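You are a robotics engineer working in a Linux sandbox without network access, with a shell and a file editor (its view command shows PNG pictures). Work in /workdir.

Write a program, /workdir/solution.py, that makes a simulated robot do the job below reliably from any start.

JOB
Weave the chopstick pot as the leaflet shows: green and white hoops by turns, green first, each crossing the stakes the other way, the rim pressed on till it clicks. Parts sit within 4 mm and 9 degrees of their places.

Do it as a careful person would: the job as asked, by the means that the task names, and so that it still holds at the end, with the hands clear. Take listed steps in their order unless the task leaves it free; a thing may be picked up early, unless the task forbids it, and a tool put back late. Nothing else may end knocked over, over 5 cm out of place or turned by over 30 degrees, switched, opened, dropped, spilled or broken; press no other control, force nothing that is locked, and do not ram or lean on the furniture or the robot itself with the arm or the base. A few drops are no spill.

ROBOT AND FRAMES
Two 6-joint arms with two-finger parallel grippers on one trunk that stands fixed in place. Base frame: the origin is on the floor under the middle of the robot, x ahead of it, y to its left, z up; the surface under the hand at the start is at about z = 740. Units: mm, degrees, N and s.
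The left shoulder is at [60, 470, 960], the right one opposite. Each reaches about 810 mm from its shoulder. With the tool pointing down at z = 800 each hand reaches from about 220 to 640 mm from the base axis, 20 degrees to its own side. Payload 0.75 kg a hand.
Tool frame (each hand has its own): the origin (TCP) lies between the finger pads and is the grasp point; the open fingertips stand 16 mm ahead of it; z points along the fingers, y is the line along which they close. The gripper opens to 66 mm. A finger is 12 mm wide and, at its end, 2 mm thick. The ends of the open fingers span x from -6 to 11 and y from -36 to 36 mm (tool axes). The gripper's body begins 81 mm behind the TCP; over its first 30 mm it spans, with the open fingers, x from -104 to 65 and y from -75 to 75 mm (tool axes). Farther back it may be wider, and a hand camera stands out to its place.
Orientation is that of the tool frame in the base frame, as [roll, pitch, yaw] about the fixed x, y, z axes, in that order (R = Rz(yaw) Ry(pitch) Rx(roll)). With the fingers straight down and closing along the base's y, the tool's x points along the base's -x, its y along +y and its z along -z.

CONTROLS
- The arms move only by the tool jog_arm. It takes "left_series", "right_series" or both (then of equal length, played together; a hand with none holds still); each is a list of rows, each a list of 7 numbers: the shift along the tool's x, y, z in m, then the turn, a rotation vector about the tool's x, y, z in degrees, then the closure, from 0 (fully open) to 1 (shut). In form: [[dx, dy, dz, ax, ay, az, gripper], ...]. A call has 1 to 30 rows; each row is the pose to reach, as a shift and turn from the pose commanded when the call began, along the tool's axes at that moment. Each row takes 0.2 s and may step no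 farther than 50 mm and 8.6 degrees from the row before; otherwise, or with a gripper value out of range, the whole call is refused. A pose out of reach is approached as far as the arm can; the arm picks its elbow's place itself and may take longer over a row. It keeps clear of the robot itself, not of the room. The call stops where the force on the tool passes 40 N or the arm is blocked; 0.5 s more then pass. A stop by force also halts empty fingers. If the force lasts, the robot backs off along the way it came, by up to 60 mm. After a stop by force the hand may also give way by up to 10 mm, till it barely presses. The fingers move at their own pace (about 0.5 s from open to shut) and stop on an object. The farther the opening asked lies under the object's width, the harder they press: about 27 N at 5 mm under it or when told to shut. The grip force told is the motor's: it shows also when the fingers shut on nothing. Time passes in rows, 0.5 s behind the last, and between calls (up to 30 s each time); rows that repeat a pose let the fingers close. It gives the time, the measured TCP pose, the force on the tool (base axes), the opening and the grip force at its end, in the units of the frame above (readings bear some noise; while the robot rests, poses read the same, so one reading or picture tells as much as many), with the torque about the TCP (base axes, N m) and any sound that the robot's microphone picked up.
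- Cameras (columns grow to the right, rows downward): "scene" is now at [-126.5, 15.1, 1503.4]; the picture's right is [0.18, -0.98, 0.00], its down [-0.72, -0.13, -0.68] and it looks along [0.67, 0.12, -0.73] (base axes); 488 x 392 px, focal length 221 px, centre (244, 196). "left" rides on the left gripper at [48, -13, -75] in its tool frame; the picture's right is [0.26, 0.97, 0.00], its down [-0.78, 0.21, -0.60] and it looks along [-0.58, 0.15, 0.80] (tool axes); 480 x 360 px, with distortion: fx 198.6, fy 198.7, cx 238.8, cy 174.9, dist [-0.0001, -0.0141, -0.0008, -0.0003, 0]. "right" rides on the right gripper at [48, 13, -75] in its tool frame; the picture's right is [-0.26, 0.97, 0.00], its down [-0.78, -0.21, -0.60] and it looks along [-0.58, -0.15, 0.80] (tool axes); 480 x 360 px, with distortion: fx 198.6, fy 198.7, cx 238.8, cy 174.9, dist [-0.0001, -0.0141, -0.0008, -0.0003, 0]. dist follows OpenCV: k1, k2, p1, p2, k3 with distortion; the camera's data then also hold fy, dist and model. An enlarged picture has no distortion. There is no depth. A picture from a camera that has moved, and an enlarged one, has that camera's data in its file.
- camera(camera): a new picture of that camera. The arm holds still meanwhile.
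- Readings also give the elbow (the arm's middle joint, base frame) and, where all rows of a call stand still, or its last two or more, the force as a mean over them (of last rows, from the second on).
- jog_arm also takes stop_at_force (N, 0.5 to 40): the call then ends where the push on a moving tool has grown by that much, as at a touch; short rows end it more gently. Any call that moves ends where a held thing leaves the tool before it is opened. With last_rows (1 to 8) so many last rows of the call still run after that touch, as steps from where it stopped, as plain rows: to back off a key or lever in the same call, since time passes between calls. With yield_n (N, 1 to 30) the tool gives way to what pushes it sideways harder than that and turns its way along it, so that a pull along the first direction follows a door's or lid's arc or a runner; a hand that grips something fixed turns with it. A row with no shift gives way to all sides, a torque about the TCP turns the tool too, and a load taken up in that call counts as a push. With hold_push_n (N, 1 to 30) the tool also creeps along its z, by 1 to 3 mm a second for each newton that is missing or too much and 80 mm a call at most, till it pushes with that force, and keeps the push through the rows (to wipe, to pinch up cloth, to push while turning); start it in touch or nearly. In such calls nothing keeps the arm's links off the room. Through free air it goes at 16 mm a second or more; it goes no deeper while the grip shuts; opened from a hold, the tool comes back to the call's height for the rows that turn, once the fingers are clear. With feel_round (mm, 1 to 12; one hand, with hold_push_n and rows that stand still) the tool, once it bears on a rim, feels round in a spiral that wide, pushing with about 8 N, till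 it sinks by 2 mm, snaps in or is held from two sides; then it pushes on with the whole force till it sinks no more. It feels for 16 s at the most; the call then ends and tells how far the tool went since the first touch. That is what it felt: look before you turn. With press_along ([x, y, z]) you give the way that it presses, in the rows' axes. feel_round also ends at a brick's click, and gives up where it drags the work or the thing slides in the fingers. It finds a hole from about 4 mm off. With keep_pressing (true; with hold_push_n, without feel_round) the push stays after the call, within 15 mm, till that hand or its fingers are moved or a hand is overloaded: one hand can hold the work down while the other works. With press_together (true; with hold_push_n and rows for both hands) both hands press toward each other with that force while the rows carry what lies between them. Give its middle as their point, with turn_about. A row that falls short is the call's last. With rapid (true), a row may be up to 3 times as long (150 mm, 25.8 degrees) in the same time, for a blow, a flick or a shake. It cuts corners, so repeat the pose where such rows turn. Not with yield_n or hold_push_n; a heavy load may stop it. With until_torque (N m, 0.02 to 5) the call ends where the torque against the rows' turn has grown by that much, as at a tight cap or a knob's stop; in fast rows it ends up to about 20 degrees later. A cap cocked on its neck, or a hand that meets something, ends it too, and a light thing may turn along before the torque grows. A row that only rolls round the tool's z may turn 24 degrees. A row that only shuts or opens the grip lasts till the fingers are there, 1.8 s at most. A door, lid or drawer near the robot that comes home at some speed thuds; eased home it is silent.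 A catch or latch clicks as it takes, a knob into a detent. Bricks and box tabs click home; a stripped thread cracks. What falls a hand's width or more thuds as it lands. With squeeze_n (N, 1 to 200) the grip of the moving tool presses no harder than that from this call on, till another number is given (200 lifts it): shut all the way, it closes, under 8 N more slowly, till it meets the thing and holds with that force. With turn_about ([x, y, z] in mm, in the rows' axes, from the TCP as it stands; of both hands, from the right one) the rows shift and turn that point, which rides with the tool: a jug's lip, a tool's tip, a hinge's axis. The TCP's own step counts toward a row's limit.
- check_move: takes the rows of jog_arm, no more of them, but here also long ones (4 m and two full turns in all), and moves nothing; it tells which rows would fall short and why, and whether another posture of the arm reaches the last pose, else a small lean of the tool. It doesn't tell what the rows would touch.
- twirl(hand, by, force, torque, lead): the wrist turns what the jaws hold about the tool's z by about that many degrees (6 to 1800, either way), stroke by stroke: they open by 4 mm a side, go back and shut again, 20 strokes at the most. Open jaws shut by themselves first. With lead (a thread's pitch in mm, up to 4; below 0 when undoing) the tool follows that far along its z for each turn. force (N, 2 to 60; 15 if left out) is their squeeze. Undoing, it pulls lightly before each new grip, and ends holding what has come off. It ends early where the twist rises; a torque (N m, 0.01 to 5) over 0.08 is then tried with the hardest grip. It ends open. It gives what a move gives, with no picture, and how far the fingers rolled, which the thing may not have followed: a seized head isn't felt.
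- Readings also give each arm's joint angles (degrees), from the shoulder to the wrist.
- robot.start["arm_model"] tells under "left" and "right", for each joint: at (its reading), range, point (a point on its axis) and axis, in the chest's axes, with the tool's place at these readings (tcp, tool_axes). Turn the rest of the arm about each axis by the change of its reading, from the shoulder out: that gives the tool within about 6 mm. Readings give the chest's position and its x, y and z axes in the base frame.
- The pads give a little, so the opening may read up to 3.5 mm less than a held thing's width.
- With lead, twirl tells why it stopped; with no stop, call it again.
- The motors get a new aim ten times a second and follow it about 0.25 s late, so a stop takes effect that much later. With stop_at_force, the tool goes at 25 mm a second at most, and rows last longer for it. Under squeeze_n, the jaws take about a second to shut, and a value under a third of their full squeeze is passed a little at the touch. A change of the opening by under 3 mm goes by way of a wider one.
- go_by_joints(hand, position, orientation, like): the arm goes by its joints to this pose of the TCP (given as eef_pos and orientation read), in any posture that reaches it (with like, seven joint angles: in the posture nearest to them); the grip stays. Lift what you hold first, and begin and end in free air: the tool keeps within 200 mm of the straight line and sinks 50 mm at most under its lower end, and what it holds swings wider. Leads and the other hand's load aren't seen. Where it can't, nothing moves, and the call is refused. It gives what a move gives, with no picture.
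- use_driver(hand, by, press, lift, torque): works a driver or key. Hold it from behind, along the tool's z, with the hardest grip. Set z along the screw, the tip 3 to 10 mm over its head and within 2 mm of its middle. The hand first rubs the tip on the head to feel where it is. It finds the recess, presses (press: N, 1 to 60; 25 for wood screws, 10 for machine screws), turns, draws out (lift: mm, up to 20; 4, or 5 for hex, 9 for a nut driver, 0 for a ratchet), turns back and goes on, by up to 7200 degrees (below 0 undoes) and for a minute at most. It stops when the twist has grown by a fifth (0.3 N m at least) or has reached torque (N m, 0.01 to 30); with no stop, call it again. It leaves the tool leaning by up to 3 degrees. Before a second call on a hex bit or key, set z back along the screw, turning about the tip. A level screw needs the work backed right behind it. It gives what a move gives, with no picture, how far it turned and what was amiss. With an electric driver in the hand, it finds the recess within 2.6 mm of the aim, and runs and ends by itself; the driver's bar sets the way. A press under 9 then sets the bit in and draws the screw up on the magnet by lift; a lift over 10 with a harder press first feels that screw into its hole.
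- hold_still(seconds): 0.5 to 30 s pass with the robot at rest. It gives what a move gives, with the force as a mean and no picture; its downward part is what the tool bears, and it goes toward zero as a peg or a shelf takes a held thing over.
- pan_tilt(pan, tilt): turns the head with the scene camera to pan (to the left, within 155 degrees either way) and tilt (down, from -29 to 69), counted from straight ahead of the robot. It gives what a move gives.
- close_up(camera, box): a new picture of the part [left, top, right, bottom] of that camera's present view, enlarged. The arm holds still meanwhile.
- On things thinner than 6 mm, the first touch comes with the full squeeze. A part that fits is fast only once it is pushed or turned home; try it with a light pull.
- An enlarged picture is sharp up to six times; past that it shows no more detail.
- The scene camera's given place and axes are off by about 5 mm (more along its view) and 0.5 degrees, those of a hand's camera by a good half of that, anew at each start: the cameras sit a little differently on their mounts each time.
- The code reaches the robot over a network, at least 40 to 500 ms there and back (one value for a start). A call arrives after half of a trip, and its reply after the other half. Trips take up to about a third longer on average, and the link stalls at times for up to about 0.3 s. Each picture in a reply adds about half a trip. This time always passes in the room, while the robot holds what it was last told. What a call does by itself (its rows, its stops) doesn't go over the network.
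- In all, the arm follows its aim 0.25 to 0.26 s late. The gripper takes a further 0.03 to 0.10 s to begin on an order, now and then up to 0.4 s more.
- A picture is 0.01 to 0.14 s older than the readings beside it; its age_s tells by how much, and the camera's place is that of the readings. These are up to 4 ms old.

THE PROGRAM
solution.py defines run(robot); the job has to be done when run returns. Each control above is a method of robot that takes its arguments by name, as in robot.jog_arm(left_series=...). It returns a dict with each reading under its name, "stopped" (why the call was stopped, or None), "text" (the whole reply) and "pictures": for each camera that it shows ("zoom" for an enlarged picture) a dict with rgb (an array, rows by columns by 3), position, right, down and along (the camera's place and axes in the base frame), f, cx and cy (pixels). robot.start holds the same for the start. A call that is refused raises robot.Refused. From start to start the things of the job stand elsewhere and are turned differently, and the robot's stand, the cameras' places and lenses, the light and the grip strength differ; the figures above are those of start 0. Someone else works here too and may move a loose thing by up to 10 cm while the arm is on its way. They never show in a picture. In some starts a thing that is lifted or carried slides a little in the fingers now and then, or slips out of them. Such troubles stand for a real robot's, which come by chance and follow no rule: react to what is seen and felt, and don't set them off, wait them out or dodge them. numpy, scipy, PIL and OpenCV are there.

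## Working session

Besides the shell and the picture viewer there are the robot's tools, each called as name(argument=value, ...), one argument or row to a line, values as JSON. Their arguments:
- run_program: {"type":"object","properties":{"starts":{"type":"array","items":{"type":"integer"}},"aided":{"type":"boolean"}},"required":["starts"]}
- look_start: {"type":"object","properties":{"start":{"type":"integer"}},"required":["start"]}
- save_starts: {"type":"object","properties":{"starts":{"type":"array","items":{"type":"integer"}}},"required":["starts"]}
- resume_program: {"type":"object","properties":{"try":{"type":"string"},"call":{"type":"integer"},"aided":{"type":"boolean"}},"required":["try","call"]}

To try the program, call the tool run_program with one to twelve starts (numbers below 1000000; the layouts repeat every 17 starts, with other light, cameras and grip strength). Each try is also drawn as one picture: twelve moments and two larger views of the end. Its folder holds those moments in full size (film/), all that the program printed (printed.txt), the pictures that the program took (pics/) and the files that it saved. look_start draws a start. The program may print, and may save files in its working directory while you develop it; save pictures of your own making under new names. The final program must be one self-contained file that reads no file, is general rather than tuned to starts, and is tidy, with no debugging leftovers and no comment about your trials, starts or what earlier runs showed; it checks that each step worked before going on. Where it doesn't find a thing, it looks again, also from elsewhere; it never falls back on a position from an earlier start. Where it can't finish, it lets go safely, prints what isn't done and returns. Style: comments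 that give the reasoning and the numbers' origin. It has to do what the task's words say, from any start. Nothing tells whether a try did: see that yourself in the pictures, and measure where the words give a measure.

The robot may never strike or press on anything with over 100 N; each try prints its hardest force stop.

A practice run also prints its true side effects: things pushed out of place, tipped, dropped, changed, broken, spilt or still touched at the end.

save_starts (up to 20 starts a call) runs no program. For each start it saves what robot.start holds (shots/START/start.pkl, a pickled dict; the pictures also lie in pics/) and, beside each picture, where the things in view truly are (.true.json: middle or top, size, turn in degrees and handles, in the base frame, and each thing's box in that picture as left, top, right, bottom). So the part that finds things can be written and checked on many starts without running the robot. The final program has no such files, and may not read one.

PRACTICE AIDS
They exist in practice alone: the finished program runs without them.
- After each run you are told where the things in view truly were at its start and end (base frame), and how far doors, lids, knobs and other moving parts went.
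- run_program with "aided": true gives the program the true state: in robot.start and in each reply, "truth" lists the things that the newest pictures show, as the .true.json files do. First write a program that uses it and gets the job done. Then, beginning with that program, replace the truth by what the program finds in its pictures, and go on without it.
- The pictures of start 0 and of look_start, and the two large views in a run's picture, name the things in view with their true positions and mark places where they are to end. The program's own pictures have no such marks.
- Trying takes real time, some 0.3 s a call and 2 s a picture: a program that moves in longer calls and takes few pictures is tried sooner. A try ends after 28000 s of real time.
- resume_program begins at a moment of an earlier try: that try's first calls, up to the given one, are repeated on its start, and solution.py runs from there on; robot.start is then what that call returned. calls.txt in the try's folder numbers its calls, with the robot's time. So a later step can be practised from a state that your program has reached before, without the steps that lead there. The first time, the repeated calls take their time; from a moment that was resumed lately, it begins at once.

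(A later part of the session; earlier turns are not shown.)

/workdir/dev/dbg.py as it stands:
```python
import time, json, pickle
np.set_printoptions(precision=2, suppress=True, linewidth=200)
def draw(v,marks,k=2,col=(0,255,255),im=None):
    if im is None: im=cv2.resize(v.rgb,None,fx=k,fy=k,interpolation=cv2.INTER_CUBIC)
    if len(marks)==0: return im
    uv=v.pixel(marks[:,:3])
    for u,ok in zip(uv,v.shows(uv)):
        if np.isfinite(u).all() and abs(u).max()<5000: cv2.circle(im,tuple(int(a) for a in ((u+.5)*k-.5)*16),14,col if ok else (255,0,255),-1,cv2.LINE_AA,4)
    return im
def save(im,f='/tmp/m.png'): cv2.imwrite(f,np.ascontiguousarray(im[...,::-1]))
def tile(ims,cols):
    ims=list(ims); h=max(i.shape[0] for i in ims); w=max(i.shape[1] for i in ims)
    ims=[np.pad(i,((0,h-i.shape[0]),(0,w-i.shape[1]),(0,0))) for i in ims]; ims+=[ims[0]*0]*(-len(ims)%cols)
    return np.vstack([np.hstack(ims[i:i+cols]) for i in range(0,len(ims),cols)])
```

```bash
cd /workdir; grep -v -e ' trim' runs/017_start5/log.txt | sed -n '4,200p' | cut -c1-175
```

```text
  11    26     see right white hoop [ 315.61 -286.42  754.3    -0.42    0.39   54.43] moved [-7.08  1.58  1.8   0.63 -1.02  0.16] 0.82 [ 1.42 -1.45  1.26  2.55  2.48  2.01]
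  14    36     see right white hoop [ 314.58 -286.06  754.76   -0.78    0.84   54.15] moved [-0.2   1.22  0.58 -0.25  0.97  0.17] 0.84 [ 1.25 -1.82  1.75  2.82  2.    2.14]
  16    43     see right white hoop [ 314.76 -287.43  754.68   -0.5     0.16   53.52] moved [-0.25 -0.52 -0.06 -0.33 -0.66 -0.06] 0.64 [ 1.12 -1.95  1.82  2.79  2.1   2.69]
  16    43 studied right [   1.12   -1.95    1.82    2.79    2.1     2.69  315.7  -286.93   53.45] [1.37 0.54 0.42 0.22 0.26 0.57 4.43 6.12 1.34]
  20    54 mount left [-3.15  0.95 -0.44 -0.02  0.    0.11] 1.0
  22    61     see left foot [588.39 122.7  766.02   0.01   0.03  21.33] moved [ 6.13 -0.6  -1.4   0.37  1.78  0.48] 0.81 [-0.    0.18 -0.04  1.15 -1.45  0.28]
  24    67     see left foot [591.44 122.83 765.95  -0.    -0.22  22.37] moved [ 1.18 -0.58  0.25 -0.07 -0.38  0.04] 0.79 [ 0.03  0.73 -1.02  1.29 -0.94 -0.72]
  27    77     see left foot [589.67 122.42 765.87  -0.33   0.27  21.87] moved [-1.5   0.38 -0.27 -0.36  0.57 -0.11] 0.82 [ 0.01  0.83 -1.27  1.3  -0.7  -0.34]
  29    84     see left foot [592.64 126.67 766.01   0.     0.02  22.94] moved [ 2.38  0.11  0.24  0.38 -0.39  0.29] 0.86 [ 0.19  0.61 -0.85  1.62 -0.93 -1.19]
  29    84 studied left [  0.19   0.61  -0.85   1.62  -0.93  -1.19 592.4  126.55  22.91] [ 1.5   0.24  0.4   0.16  0.24  0.51  9.22 13.88  1.59]
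  29    84 --- step
  31    89     see left foot [590.52 128.54 767.7    0.83   0.2   23.03] moved [-0.31  2.3   3.07  0.75 -0.1   0.12] 0.91 [ 0.17  0.68 -0.77  1.57 -0.94 -1.18]
  31    89     see left rack [451.29 111.29 771.69  -0.53  -1.52  89.27] moved False 1.0 [ 0.18  0.7  -0.75  1.63 -0.92 -1.2 ]
  31    89     see left rim [613.58 -28.29 758.65   0.78  -0.55  -0.09] moved False 0.76 [ 0.19  0.71 -0.72  1.62 -0.84 -1.19]
  31    89     see left green hoop [540.81 379.64 740.07  -2.95  -6.02  64.8 ] moved False 0.85 [ 0.21  0.67 -0.76  1.5  -0.79 -1.15]
  31    89     see left white hoop [332.23   4.91 758.49   1.72  -3.13  28.8 ] moved False 0.8 [ 0.15  0.73 -0.72  1.51 -1.01 -1.17]
  33    98     see left green hoop [362.65 287.92 758.61   0.44   2.02   2.62] moved False 0.74 [ 0.12  0.63 -0.65  1.57 -1.03 -1.16]
  33    98     see left green hoop [333.1  411.86 750.47   1.97  -4.67  79.85] moved False 0.72 [ 0.13  0.6  -0.74  1.4  -1.02 -0.98]
  35   103     see left green hoop [499.09 506.98 749.24   0.62  -5.01  45.51] moved False 0.79 [ 0.22  0.61 -0.89  1.6  -0.82 -1.16]
  38   113     see right white hoop [ 437.19 -103.31  759.54   -3.8     2.92   74.73] moved False 0.92 [ 0.89 -1.46  1.59  2.98  1.99  2.44]
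  38   113     see right white hoop [ 321.77 -278.5   760.03    2.41   -4.41   52.42] moved False 0.93 [ 1.16 -1.24  1.54  2.85  2.04  2.58]
  38   113     see right white hoop [ 606.51 -276.25  763.25   -2.42    2.76   12.28] moved False 0.89 [ 0.85 -0.67  1.26  3.09  1.91  2.26]
  38   113 --- step
  38   113 drag [590.52 128.54] [525. 295.] lean 10.0 ['green hoop']
  38   113 take green hoop left ferry lean 0.0 [-15.72  52.4   74.99  -1.6   53.72  10.64]
  41   126     see left green hoop [541.14 373.77 754.39   0.19   0.19  66.09] moved [-5.9  -0.53 -0.91  0.63  0.24  1.1 ] 0.96 [ 0.17  0.64 -0.9   1.64 -1.03 -1.21]
  43   128     see left green hoop [542.3  373.27 754.47   0.63   0.68  66.31] moved [-0.35  0.39 -0.25  0.91  0.28  0.22] 0.8 [ 0.16  0.68 -1.04  1.73 -1.24 -1.28]
  50   139   at [ 0.17  0.07 -0.03  0.27 -0.36 -0.11]
  53   142     held green hoop [ 0.44 -0.76 -1.12 -1.24 -0.77  0.05] 0.84 0.0
  53   142 --- step
  53   142 lay down [330.   160.   754.3    0.     0.     6.12]
  57   153   down [ 0.9   0.75  0.8  -0.01  0.3  -0.16] [ 1.3 -1.   6. ]
  60   157     see left green hoop [330.23 159.98 754.33   0.6   -0.33   6.31] moved [-0.19 -0.53  0.26  0.68 -0.42  0.24] 0.8 [ 0.17  0.65 -0.87  1.49 -1.   -1.08]
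  60   157 --- step
  60   157 drag [590.52 128.54] [525. 295.] lean 10.0 []
  63   166     see left foot [591.52 126.82 765.99   0.07  -0.03  22.91] moved [-0.38 -1.37 -1.84  0.23  0.08 -0.13] 0.87 [ 0.18  0.56 -0.87  1.57 -0.94 -1.18]
  67   174   touch [-1.04 -1.83  0.07  0.05 -0.24  0.05] [ 8.7 -5.  12.4]
  68   180   dragged [-4.02 -3.69  0.31  0.21 -0.53 -0.02] [14.5 -8.3  2. ]
  71   187     see left foot [525.63 290.81 766.29  -0.38   1.55 -21.94] moved [  0.38  -0.98   0.78  -0.46   1.6  -21.97] 0.7 [ 0.18  0.62 -0.89  1.65 -1.02 -1.23]
  71   187 --- step
  71   187 take stake 7 lean 0.0 10 [-33.57  38.41  72.31  -1.65  70.57 -31.45]
  73   192     see left rack [452.38 109.41 770.8    0.14  -0.7   89.45] moved [-1.14 -0.62 -0.26 -0.27 -0.67  0.18] 0.99 [ 0.18  0.64 -0.83  1.57 -0.93 -1.16]
  74   192     top [-2.93 -0.85  0.06 -0.64 -1.17 -1.28] 1.0
  77   198   at [-0.79 -0.43 -0.63  0.5  -0.03 -0.16]
  81   202     held stake [-0.29  0.28 -0.01  0.69 -0.11 -0.67] 0.86 1.1
  81   202 --- step
  81   202 plant 0 180
  83   208     see left foot [523.19 289.94 766.08  -0.28   0.05 -21.53] moved [-1.06 -1.9  -0.56  0.38 -1.53  0.39] 0.91 [ 0.19  0.58 -0.86  1.66 -0.92 -1.22]
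  86   212     held stake [-0.41  1.61 -0.08 -0.59  0.35  0.92] 0.94 1.1
  87   212     see left foot [523.96 290.09 766.1   -0.36   0.05 -21.43] moved [ 0.79 -0.05  0.4  -0.16 -0.05  0.05] 0.85 [ 0.2   0.62 -0.86  1.73 -0.93 -1.27]
  87   212    end [ 1.28 -1.67 18.21]
  95   222     held stake [-0.22  0.42 -0.03 -0.22 -0.7  -0.21] 0.98 1.1
  96   222     see left foot [523.86 290.05 766.08  -0.34   0.   -21.49] moved [-0.02 -0.05 -0.21  0.04 -0.05 -0.06] 0.82 [ 0.2   0.6  -0.85  1.72 -0.91 -1.27]
  96   222    end [-2.04 -0.01  3.74]
 104   232     held stake [-0.02 -0.02  0.   -0.03 -0.02 -0.38] 0.95 1.3
 105   232     see left foot [524.11 290.18 766.09  -0.41   0.04 -21.53] moved [ 0.01  0.07 -0.12 -0.1   0.06 -0.04] 0.85 [ 0.2   0.59 -0.87  1.75 -0.92 -1.27]
 105   232    end [1.14 0.05 3.3 ]
 106   236    sunk [ 2.9  -0.42  1.64] [ 4.3 -1.1 12. ]
 107   236     see left foot [524.56 290.09 766.09  -0.36   0.12 -21.52] moved [0.24 0.2  0.16 0.05 0.11 0.03] 0.83 [ 0.19  0.61 -0.87  1.73 -0.96 -1.26]
 109   236     held stake [ 0.04 -0.38  0.01  0.24  0.02  0.1 ] 0.93 1.3
 109   236    blocked [ 2.55 -1.27  1.69]
 112   239     held stake [ 0.17  0.27 -0.01 -0.4   0.68  0.2 ] 0.95 1.3
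 113   239     see left foot [524.23 290.03 766.09  -0.4    0.06 -21.45] moved [-0.13 -0.29 -0.22 -0.04 -0.08  0.06] 0.83 [ 0.2   0.58 -0.87  1.75 -0.92 -1.27]
 113   239    end [ 1.25 -0.82  6.02]
 121   249     held stake [-0.23  0.34 -0.03  0.1  -0.63  0.21] 0.9 1.3
 122   249     see left foot [524.21 289.98 766.07  -0.34   0.08 -21.5 ] moved [-0.05  0.14  0.15  0.08  0.03 -0.03] 0.85 [ 0.19  0.6  -0.87  1.72 -0.94 -1.26]
 122   249    end [ 0.21 -0.47  2.55]
 126   254     held stake [-0.04  0.16 -0.02 -0.22 -0.05 -0.17] 0.94 1.3
 127   254     see left foot [524.3  289.97 766.07  -0.34   0.09 -21.48] moved [ 0.06  0.   -0.05 -0.01  0.02  0.02] 0.84 [ 0.19  0.59 -0.87  1.72 -0.94 -1.26]
 127   254    end [0.51 0.4  2.66]
 135   264     held stake [ 0.12 -0.48  0.02  0.13  0.08 -0.39] 0.92 1.3
 136   264     see left foot [524.09 289.98 766.07  -0.35   0.13 -21.53] moved [-0.34 -0.07  0.02 -0.02  0.06 -0.05] 0.84 [ 0.19  0.6  -0.88  1.73 -0.96 -1.26]
 136   264    end [ 1.31 -1.02  3.83]
 144   275     held stake [ 0.07 -0.34  0.    0.08 -0.04 -0.08] 0.94 1.3
 145   275     see left foot [523.31 290.38 766.08  -0.4    0.08 -21.58] moved [-0.71 -0.04 -0.11 -0.05 -0.09 -0.06] 0.82 [ 0.2   0.58 -0.87  1.74 -0.93 -1.27]
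 145   275    end [1.69 0.04 3.08]
 150   284    sunk [ 1.97 -0.43  1.94] [1.5 0.2 9. ]
 151   284     see left foot [523.45 290.33 766.09  -0.38   0.1  -21.63] moved [ 0.1   0.07  0.16  0.02  0.03 -0.05] 0.84 [ 0.19  0.6  -0.87  1.73 -0.95 -1.27]
 153   284     held stake [ 0.13 -0.57  0.03  0.34  0.18 -0.17] 0.93 1.3
 153   284    blocked [ 1.87 -0.95  1.71]
 156   287     held stake [-0.21  1.07 -0.06 -0.51 -0.18  0.55] 0.97 1.3
 157   287     see left foot [523.1  290.47 766.09  -0.36   0.02 -21.59] moved [-0.14  0.02 -0.08  0.04 -0.11  0.04] 0.84 [ 0.2   0.59 -0.86  1.72 -0.91 -1.26]
 157   287    end [ 0.36 -1.74  9.14]
 161   292     held stake [-0.09  0.21 -0.02 -0.08 -0.07 -0.01] 0.94 1.3
 162   292     see left foot [523.32 290.29 766.11  -0.4    0.07 -21.59] moved [ 0.25 -0.17  0.28 -0.06  0.03 -0.01] 0.84 [ 0.19  0.62 -0.86  1.74 -0.93 -1.27]
 162   292    end [ 0.78 -0.15  3.43]
 163   296    sunk [-1.79 -0.17 -4.43] [-11.2   4.4   1.6]
 165   300    pressed 6 [ -0.09  -0.67 -20.76] [ 1.   1.3 10.2]
 168   304     see left foot [521.96 290.66 766.09  -0.33   0.08 -21.81] moved [-1.51  0.06 -0.16  0.1   0.04 -0.2 ] 0.85 [ 0.19  0.6  -0.87  1.71 -0.94 -1.25]
 169   304     top [-0.04 -0.46  0.11  0.23 -0.18 -2.17] 0.93
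 169   304 --- step
 169   304 take stake 6 lean 0.0 10 [-36.89  41.69  66.43  -1.03  73.11 -35.1 ]
 171   310     see left rack [447.76 108.84 770.97  -1.14  -2.23  89.71] moved [-0.57  4.4   0.41 -1.82 -0.16  0.29] 0.78 [ 0.18  0.66 -0.82  1.55 -0.93 -1.15]
 172   310     top [ 4.68 -4.55  0.08 -0.16  0.76 -0.7 ] 1.0
 176   317   at [-0.92 -0.5   0.93  0.21  0.19 -0.27]
 180   321     held stake [-0.38 -0.03  0.01  1.98 -0.18 -0.67] 0.86 1.0
 180   321 --- step
 180   321 plant 7 180
 182   326     see left foot [521.26 291.31 766.05  -0.01   0.28 -21.74] moved [-1.41  1.05 -0.1   0.35  0.32  0.16] 0.9 [ 0.18  0.6  -0.89  1.63 -0.98 -1.21]
 185   330     held stake [-0.53  1.43 -0.05 -0.46 -0.29  0.15] 0.84 1.0
 186   330     see left foot [522.28 290.56 766.12  -0.11   0.28 -21.69] moved [ 1.15 -0.47  0.46 -0.14 -0.03  0.02] 0.84 [ 0.18  0.64 -0.88  1.67 -1.02 -1.23]
 186   330    end [-1.79 -0.81 19.09]
 190   335     held stake [ 0.02 -0.45  0.    0.56  0.08  0.2 ] 0.87 1.0
 191   335     see left foot [522.24 290.66 766.08  -0.12   0.25 -21.77] moved [-0.19  0.05 -0.41  0.   -0.   -0.07] 0.83 [ 0.18  0.61 -0.89  1.67 -1.   -1.23]
 191   335    end [ 1.02 -0.8   2.91]
 199   345     held stake [-0.11  0.74 -0.04 -0.23 -0.03  0.29] 0.91 1.0
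 200   345     see left foot [522.52 290.6  766.08  -0.14   0.26 -21.78] moved [ 0.21 -0.01 -0.19 -0.03  0.02 -0.01] 0.84 [ 0.18  0.59 -0.9   1.67 -1.   -1.23]
 200   345    end [-0.37 -0.51  2.63]
 208   356     held stake [ 0.14 -0.73  0.06 -0.14 -0.   -0.61] 0.89 1.0
 209   356     see left foot [522.67 290.55 766.09  -0.12   0.32 -21.72] moved [0.06 0.06 0.18 0.01 0.07 0.06] 0.85 [ 0.18  0.61 -0.9   1.67 -1.02 -1.23]
 209   356    end [1.06 1.67 2.17]
 216   364     held stake [ 0.09 -0.35  0.01  0.13  0.08  0.19] 0.89 1.0
 217   364     see left foot [522.25 290.91 766.1   -0.11   0.31 -21.73] moved [-0.44  0.22  0.2   0.01 -0.03 -0.01] 0.84 [ 0.18  0.62 -0.9   1.67 -1.03 -1.23]
 217   364    end [0.92 0.79 3.36]
 218   369    sunk [ 0.2  -1.06 -4.36] [-1.4  0.9  4.4]
 220   373    pressed 6 [  1.44  -0.73 -20.33] [ 7.7 -3.1 13.1]
 221   375    pressed 14 [  1.15  -0.86 -20.43] [ 4.  -2.4 17.8]
 224   379     see left foot [521.83 290.59 766.08  -0.1    0.21 -21.91] moved [-0.06 -0.48 -0.24  0.03 -0.12 -0.19] 0.86 [ 0.18  0.6  -0.89  1.66 -0.99 -1.22]
 225   379     top [ 1.13 -4.62  0.    0.15 -0.25  0.74] 0.76
 225   379 --- step
```

```bash
cd /workdir; python3 dev/show.py 017_start3 '85<c<100 or 140<c<144' 4
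```

```text
11
```

View /tmp/m.png

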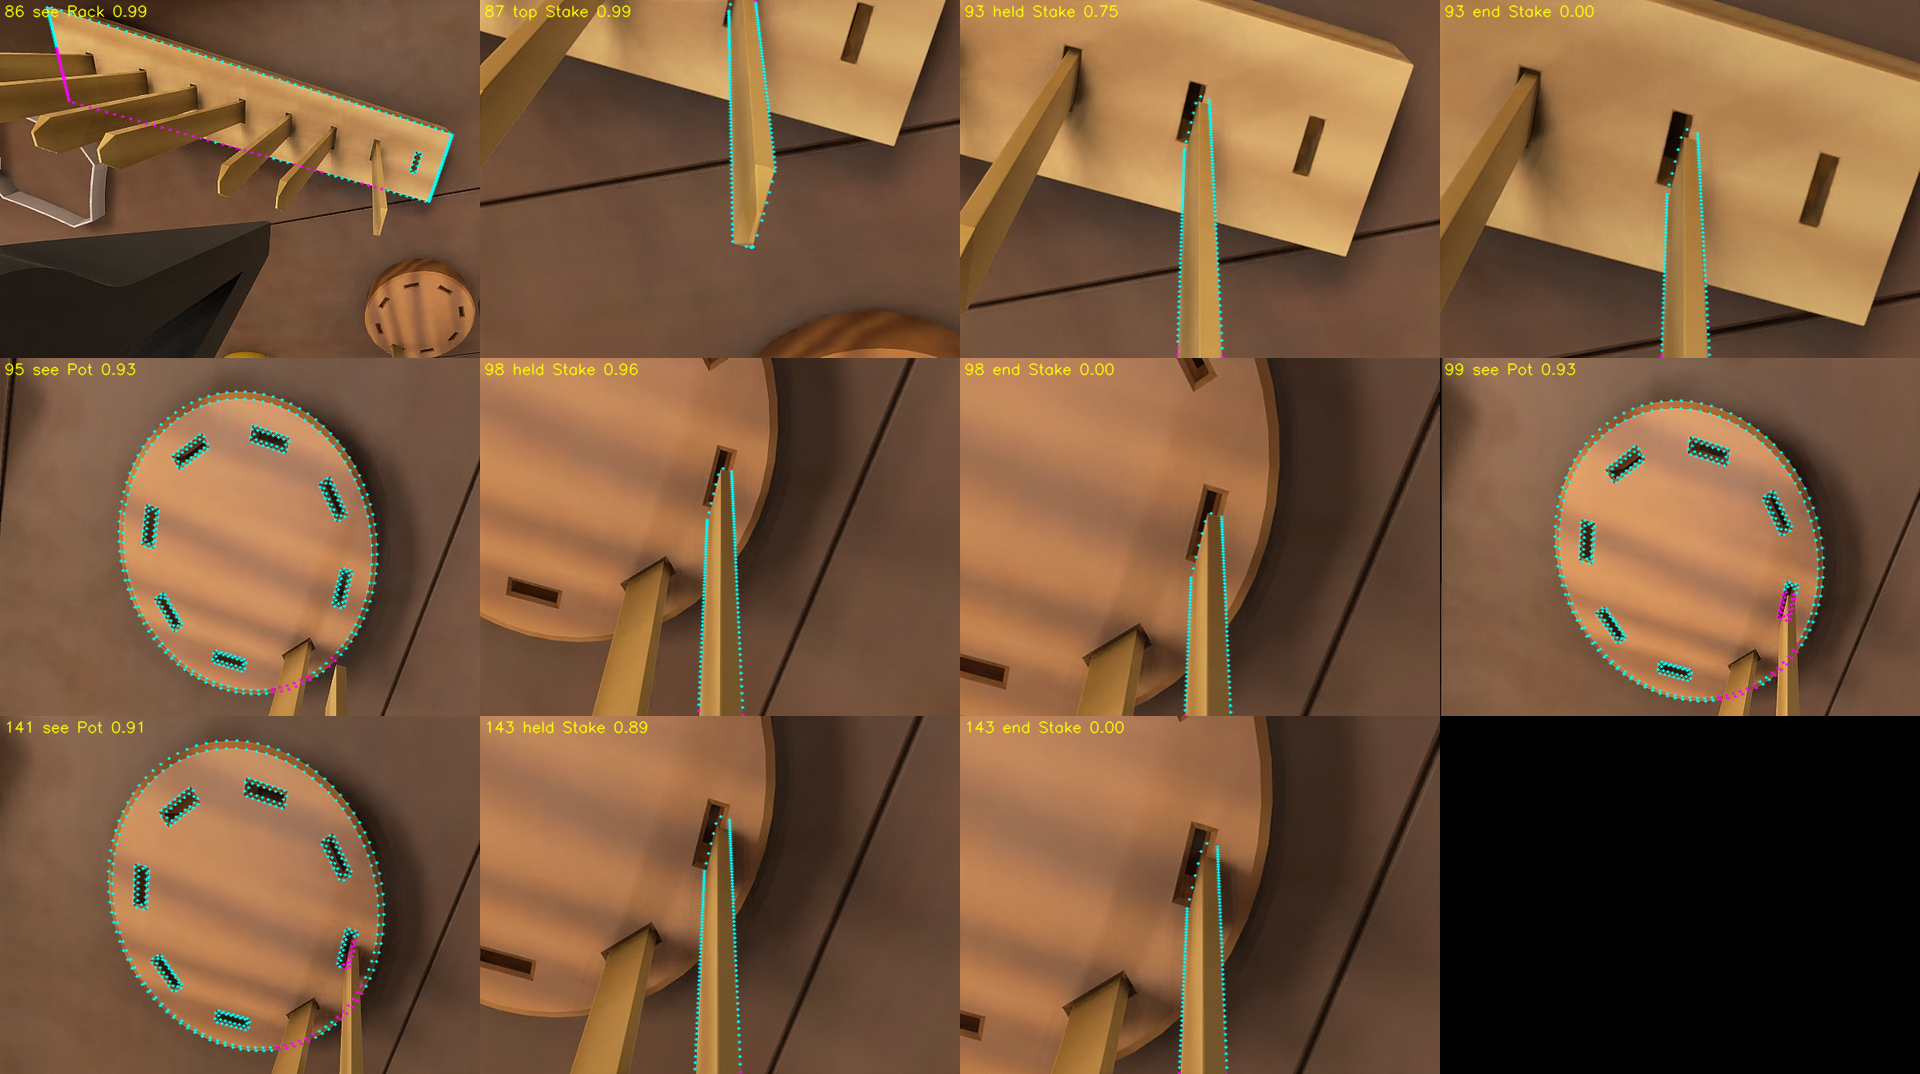

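```bash
cd /workdir && ls && wc -l src/*.py dev/*.py && cat build.sh && cat src/a_geom.py
```

```text
__pycache__
build.sh
dev
pics
runs
shots
solution.py
src
start0
   115 src/a_geom.py
   222 src/b_view.py
   306 src/c_arm.py
   256 src/d_parts.py
   522 src/e_job.py
    89 dev/arm1.py
    20 dev/bundle.py
    14 dev/dbg.py
    39 dev/e1.py
    21 dev/e2.py
    29 dev/e3.py
    44 dev/e4.py
    22 dev/e5.py
    16 dev/e6.py
   102 dev/e7.py
    20 dev/e8.py
    73 dev/e9.py
    12 dev/find_test.py
    58 dev/fingers.py
    27 dev/layouts.py
    72 dev/lib0.py
    15 dev/montage.py
    45 dev/plan_test.py
    48 dev/rec.py
    35 dev/show.py
     6 dev/tail.py
    94 dev/vis0.py
  2322 total
#!/bin/bash
# dev build; extra python lines as arguments
cd /workdir
( cat src/a_geom.py src/b_view.py src/c_arm.py src/d_parts.py dev/dbg.py dev/rec.py; grep -v '#F$' src/e_job.py; cat dev/tail.py; for l in "$@"; do echo "$l"; done ) > solution.py
python3 -m py_compile solution.py
import copy
import itertools
from collections import namedtuple

import cv2
import numpy as np
from scipy.spatial.transform import Rotation


class Trouble(Exception):
    """A check failed: the step has to be tried anew."""


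# ---------------------------------------------------------------- geometry
# Units are mm and degrees. A pose is a 4 x 4 matrix.

def rot(v):
    return cv2.Rodrigues(np.radians(np.array(v, float)))[0]


def rotvec(R):
    return Rotation.from_matrix(R).as_rotvec(degrees=True)


def pose(p=(0, 0, 0), R=np.eye(3)):
    T = np.eye(4)
    T[:3, :3], T[:3, 3] = R, p
    return T


def spin(angle):
    return pose(R=rot([0, 0, angle]))


def inv(T):
    return pose(-T[:3, :3].T @ T[:3, 3], T[:3, :3].T)


def app(T, points):
    return np.asarray(points, float) @ T[:3, :3].T + T[:3, 3]


def bump(T, x):
    """T shifted by x[:3] and turned by x[3:] along its own axes."""
    return T @ pose(x[:3], rot(x[3:6]))


def six(T):
    return np.r_[T[:3, 3], rotvec(T[:3, :3])]


def raised(T, dz):
    return pose([0, 0, dz]) @ T


def norm(v):
    return np.linalg.norm(v, axis=-1)


def unit(v):
    return v / (norm(v)[..., None] + 1e-9)


def heading(v):
    return np.degrees(np.arctan2(v[1], v[0]))


def way(angle):
    return rot([0, 0, angle])[:, 0]


def wrap(angle, period=360):
    return (angle + period / 2) % period - period / 2


def level(xy, z, yaw=0):
    return pose([xy[0], xy[1], z]) @ spin(yaw)


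def down(yaw, lean=0):
    """Fingers down with the tool's x toward yaw, then leant toward its x."""
    return rot([0, 0, yaw]) @ np.diag([1., -1, -1]) @ rot([0, lean, 0])


def upright(T):
    return level(T[:2, 3], T[2, 3], heading(T[:3, 0]))


def tilt(T):
    return np.degrees(np.arccos(np.clip(T[2, 2], -1, 1)))


def apart(A, B):
    """Distance between two poses as seen from above."""
    return norm(A[:2, 3] - B[:2, 3])


def off_line(points, a, b):
    """Distance of points from the segment between a and b."""
    t = np.clip((points - a) @ (b - a) / ((b - a) @ (b - a) + 1e-9), 0, 1)
    return norm(points - a - t[..., None] * (b - a))


def nudges(*ranges):
    """All small poses from (half range, step) for each of x, y, z and the turns about them."""
    ranges = [r or (0, 1) for r in ranges + (None,) * (6 - len(ranges))]
    steps = [np.arange(-(half // step), half // step + 1) * step for half, step in ranges]
    return np.array([bump(np.eye(4), x) for x in itertools.product(*steps)])


def slope_of(function, x):
    value = function(x)
    return value, np.stack([(function(x + d) - value) / .001 for d in .001 * np.eye(len(x))], 1)
```

```bash
cd /workdir && cat src/b_view.py
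```

```text
# ---------------------------------------------------------------- shapes

class Shape:
    """A solid lofted through rings of corners, each anticlockwise from above.

    The rings run up its outside; a hollow solid goes on down its inside.
    """

    def __init__(self, rings, hollow=False, spacing=3.):
        self.rings, self.corners = len(rings), np.vstack(rings)
        index = np.arange(len(self.corners)).reshape(len(rings), -1)
        pairs = list(zip(index, np.roll(index, -1, 0)))
        faces = [[a[i - 1], a[i], b[i], b[i - 1]]
                 for a, b in (pairs if hollow else pairs[:-1]) for i in range(len(a))]
        self.faces = np.array(faces if hollow else faces + [index[0][::-1], index[-1]])
        quads = self.corners[self.faces]
        self.middles = quads.mean(1)
        self.normals = np.cross(quads[:, 2] - quads[:, 0], quads[:, 3] - quads[:, 1])
        owner = {(f[i - 1], f[i]): k for k, f in enumerate(self.faces) for i in range(4)}
        marks, sides = [], []
        for (i, j), k in owner.items():
            a, b = self.corners[i], self.corners[j]
            marks.append(line(a, b, max(1, round(norm(b - a) / spacing))))
            sides += [(k, owner[j, i])] * len(marks[-1])
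        self.marks, self.sides = np.vstack(marks), np.array(sides)

    def outline(self, T, view):
        """Marks along the silhouette, running so that the solid is on their left."""
        facing = ((app(inv(T), view.place) - self.middles) * self.normals).sum(1) > 0
        return self.marks[facing[self.sides[:, 0]] & ~facing[self.sides[:, 1]]]


def line(a, b, count):
    """Marks (place and direction) spread along an edge."""
    a, b = np.array(a, float), np.array(b, float)
    t = (np.arange(count)[:, None] + .5) / count
    return np.c_[a + (b - a) * t, np.tile(unit(b - a), (count, 1))]


def loop(corners, spacing):
    return np.vstack([line(a, b, max(1, round(norm(b - a) / spacing)))
                      for a, b in zip(np.roll(corners, 1, 0), corners)])


def moved(T, marks):
    return np.c_[app(T, marks[:, :3]), marks[:, 3:] @ T[:3, :3].T]


def circle(radius, z, count=48):
    return np.array([radius * way(a) + [0, 0, z] for a in np.arange(count) * 360 / count])


def box(x, y, z):
    return np.array([[x, -y, z], [x, y, z], [-x, y, z], [-x, -y, z]], float)


def hoop_ring(offset, z, outer=41.5, inner=34.5, long=8.5, short=7.5):
    """A hoop's 16 corners: flats outside and inside the stakes by turns, joined by slants."""
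    flats = [(outer, long, 0), (inner, short, 45)]
    mid = np.array([rot([0, 0, 90 * k + turn]) @ [r, side * half, z]
                    for k in range(4) for r, half, turn in flats for side in (-1, 1)])
    out = np.cross(unit(mid - np.roll(mid, 1, 0)), [0, 0, 1])
    mitre = out + np.roll(out, -1, 0)
    return mid + offset * mitre / (mitre * out).sum(1)[:, None]


# ---------------------------------------------------------------- pictures

class View:
    """A picture without distortion, and the pose of its camera."""

    def __init__(self, picture):
        self.rgb = picture['rgb']
        self.f, self.centre = picture['f'], np.array([picture['cx'], picture['cy']]) - .5
        u, _, v = np.linalg.svd(np.c_[picture['right'], picture['down'], picture['along']])
        self.pose = pose(picture['position'], u @ v)
        # In logarithms, light and colour cast only add a constant; 12 tames the dark grain.
        self.log = np.log(cv2.GaussianBlur(self.rgb.astype(np.float32), (0, 0), .8) + 12)
        self.hidden = np.zeros(self.rgb.shape[:2], np.uint8)

    @property
    def place(self):
        return self.pose[:3, 3]

    def pixel(self, points):
        c = (np.asarray(points, float) - self.place) @ self.pose[:3, :3]
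        return self.centre + self.f * c[..., :2] / np.maximum(c[..., 2:], 1)

    def at(self, image, uv):
        grid = np.clip(uv, -9, 9999).astype(np.float32).reshape(len(uv), -1, 2)
        values = cv2.remap(image, grid, None, cv2.INTER_LINEAR, borderMode=cv2.BORDER_REPLICATE)
        return values.reshape(uv.shape[:-1] + image.shape[2:])

    def shows(self, uv):
        inside = (uv > 2).all(-1) & (uv < np.array(self.hidden.shape[::-1]) - 3).all(-1)
        return inside & (self.at(self.hidden, uv) == 0)

    def across(self, marks):
        """The marks' pixels and the directions to their left."""
        uv = self.pixel(marks[:, :3])
        along = unit(self.pixel(marks[:, :3] + .1 * marks[:, 3:]) - uv)
        return uv, np.c_[along[:, 1], -along[:, 0]]

    def edges(self, marks, reach, tone):
        """For each mark the best edge within reach pixels: its pixel, normal and weight.

        Only edges count at which the tone (weights of log red, green, blue) rises to the left.
        """
        uv, normal = self.across(marks)
        steps = np.arange(-reach - 1, reach + 1.01, .5)
        probes = uv[:, None] + normal[:, None] * steps[:, None]
        profile = sum(self.at(self.log, probes + normal[:, None, ::-1] * [side, -side])
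                      for side in (-1.5, 0, 1.5)) / 3
        slope = (profile[:, 2:] - profile[:, :-2]) @ tone
        before, here, after = slope[:, :-2], slope[:, 1:-1], slope[:, 2:]
        steps = steps[2:-2]
        # A slope of .02 a pixel is the grain's, one of .1 is a clear edge.
        clear = np.minimum(here / .1, 1) * ((here >= after) & (here > before) & (here > .02))
        best = np.arange(len(uv)), (clear * np.exp(-1.4 * (steps / reach) ** 2)).argmax(1)
        bend = np.minimum(before[best] - 2 * here[best] + after[best], -1e-6)
        offset = steps[best[1]] + np.clip(.25 * (before[best] - after[best]) / bend, -.5, .5)
        return uv + normal * offset[:, None], normal, clear[best] * self.shows(uv)

    def contrast(self, marks, poses, tone, width):
        """For each pose, how much the tone rises across the marks, over width mm a side."""
        image = self.log @ np.float32(tone)
        middle = moved(poses[len(poses) // 2], marks)
        normal = self.across(middle)[1] * np.maximum(width * self.f / norm(middle[:, :3] - self.place), 1.5)[:, None]
        uv = self.pixel(np.einsum('kij,nj->kni', poses[:, :3, :3], marks[:, :3]) + poses[:, None, :3, 3])
        rise = self.at(image, uv + normal) - self.at(image, uv - normal)
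        return (np.clip(rise, -.4, .4) * self.shows(uv)).sum(1)

    def behind(self, solids):
        """The same picture, with what lies behind the hulls of these point sets left out."""
        view = copy.copy(self)
        view.hidden = self.hidden.copy()
        for points in solids:
            hull = cv2.convexHull(np.clip(self.pixel(points), -9999, 9999).astype(np.int32))
            cv2.fillConvexPoly(view.hidden, hull, 1)
            cv2.polylines(view.hidden, [hull], True, 1, 7)
        return view

    def search(self, thing, middle, half, cell=2.5):
        """Rough (score, pose) of such things on the table within half of middle, best first.

        The picture is laid flat at the thing's height. Each of its spokes asks that the tone
        stands out at a first point against the others, and that those are bare table.
        """
        pad, count = int(abs(thing.spokes).max() / cell) + 1, int(half / cell)
        steps = np.arange(-count - pad, count + pad + .9, .5) * cell
        uv = self.pixel(np.stack(np.broadcast_arrays(
            middle[0] + steps[:, None], middle[1] + steps, thing.top), -1))
        flat, seen = self.at(self.log, uv), self.shows(uv)[::2, ::2]
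        tone = flat @ np.float32(thing.hue)
        size = 2 * round(2 * thing.slack / cell) + 1
        on = cv2.dilate(tone, cv2.getStructuringElement(cv2.MORPH_ELLIPSE, (size, size)))[::2, ::2]
        # The table's sheen lifts its log green by up to .3; the leaflet's paper lies .7 above.
        bright = flat[..., 1] > np.percentile(self.log[self.hidden == 0, 1], 30) + .5
        off = (tone + bright)[::2, ::2]
        scores = []
        for yaw in thing.headings:
            total = 0
            for spoke in np.rint(thing.spokes @ rot([0, 0, yaw])[:2, :2].T / cell).astype(int) + pad:
                first, *others = [np.s_[i:i + 2 * count + 1, j:j + 2 * count + 1] for i, j in spoke]
                rise = (on[first] - np.max([off[part] for part in others], 0)) / thing.rise
                total += np.tanh(4 * rise - 1.3) * (seen[first] & seen[others[0]])
            scores.append(cv2.blur(np.float32(total) / len(thing.spokes), (3, 3)))
        score, turn = np.max(scores, 0), np.argmax(scores, 0)
        found = []
        while score.max() > .3:
            i, j = np.unravel_index(score.argmax(), score.shape)
            xy = middle[:2] + (np.array([i, j]) - count) * cell
            found.append((score[i, j], level(xy, thing.top, thing.headings[turn[i, j]])))
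            cv2.circle(score, (int(j), int(i)), int(60 / cell), 0, -1)
        return found


# A model is a list of (view, marks_of, tone); marks_of(pose, view) gives marks in its frame.
Sighting = namedtuple('Sighting', 'pose share doubt')


def scan(model, starts, shifts, width):
    """Of all starts, each with all shifts, the pose whose outline has the most contrast."""
    tried = []
    for T in starts:
        values = sum(view.contrast(marks_of(T, view), T @ shifts, tone, width) for view, marks_of, tone in model)
        tried.append((values.max(), T @ shifts[values.argmax()]))
    return max(tried, key=lambda pair: pair[0])[1]


def fit(model, start, spread, reaches=(6, 5, 4, 3, 2, 2, 1.5)):
    """Lays a model onto the edges in pictures, the search narrowing through reaches (pixels).

    spread tells how far it may shift and turn from start along its own axes. Gives the pose,
    the share of the marks in view that lie on an edge, and the pose's covariance.
    """
    x = np.zeros(6)
    prior = np.diag(1 / np.array(spread, float) ** 2)
    for reach in reaches:
        T = bump(start, x)
        views, marks = [part[0] for part in model], [marks_of(T, view) for view, marks_of, _ in model]
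        found = [view.edges(moved(T, m), reach, tone) for (view, _, tone), m in zip(model, marks)]
        clear = np.concatenate([weight for _, _, weight in found])

        def gaps(x):
            T = bump(start, x)
            return np.concatenate([((view.pixel(app(T, m[:, :3])) - uv) * normal).sum(1)
                                   for view, m, (uv, normal, _) in zip(views, marks, found)])

        gap, slopes = slope_of(gaps, x)
        step = np.zeros(6)
        for _ in range(4):
            weight = clear / (1 + ((gap + slopes @ step) / (.25 * reach)) ** 2)
            known = slopes.T @ (slopes * weight[:, None])
            step = -np.linalg.solve(known + prior, slopes.T @ (weight * gap) + prior @ x)
        x = x + step
    hits = ((clear > 0) & (abs(gap + slopes @ step) < 1.2)).sum()
    shown = sum(view.shows(view.pixel(app(T, m[:, :3]))).sum() for view, m in zip(views, marks))
    # Neighbouring marks err alike, so they count half; the .001 keeps a ring's turn finite.
    return Sighting(bump(start, x), hits / max(shown, 30), np.linalg.inv(known / 2 + .001 * np.eye(6)))
```

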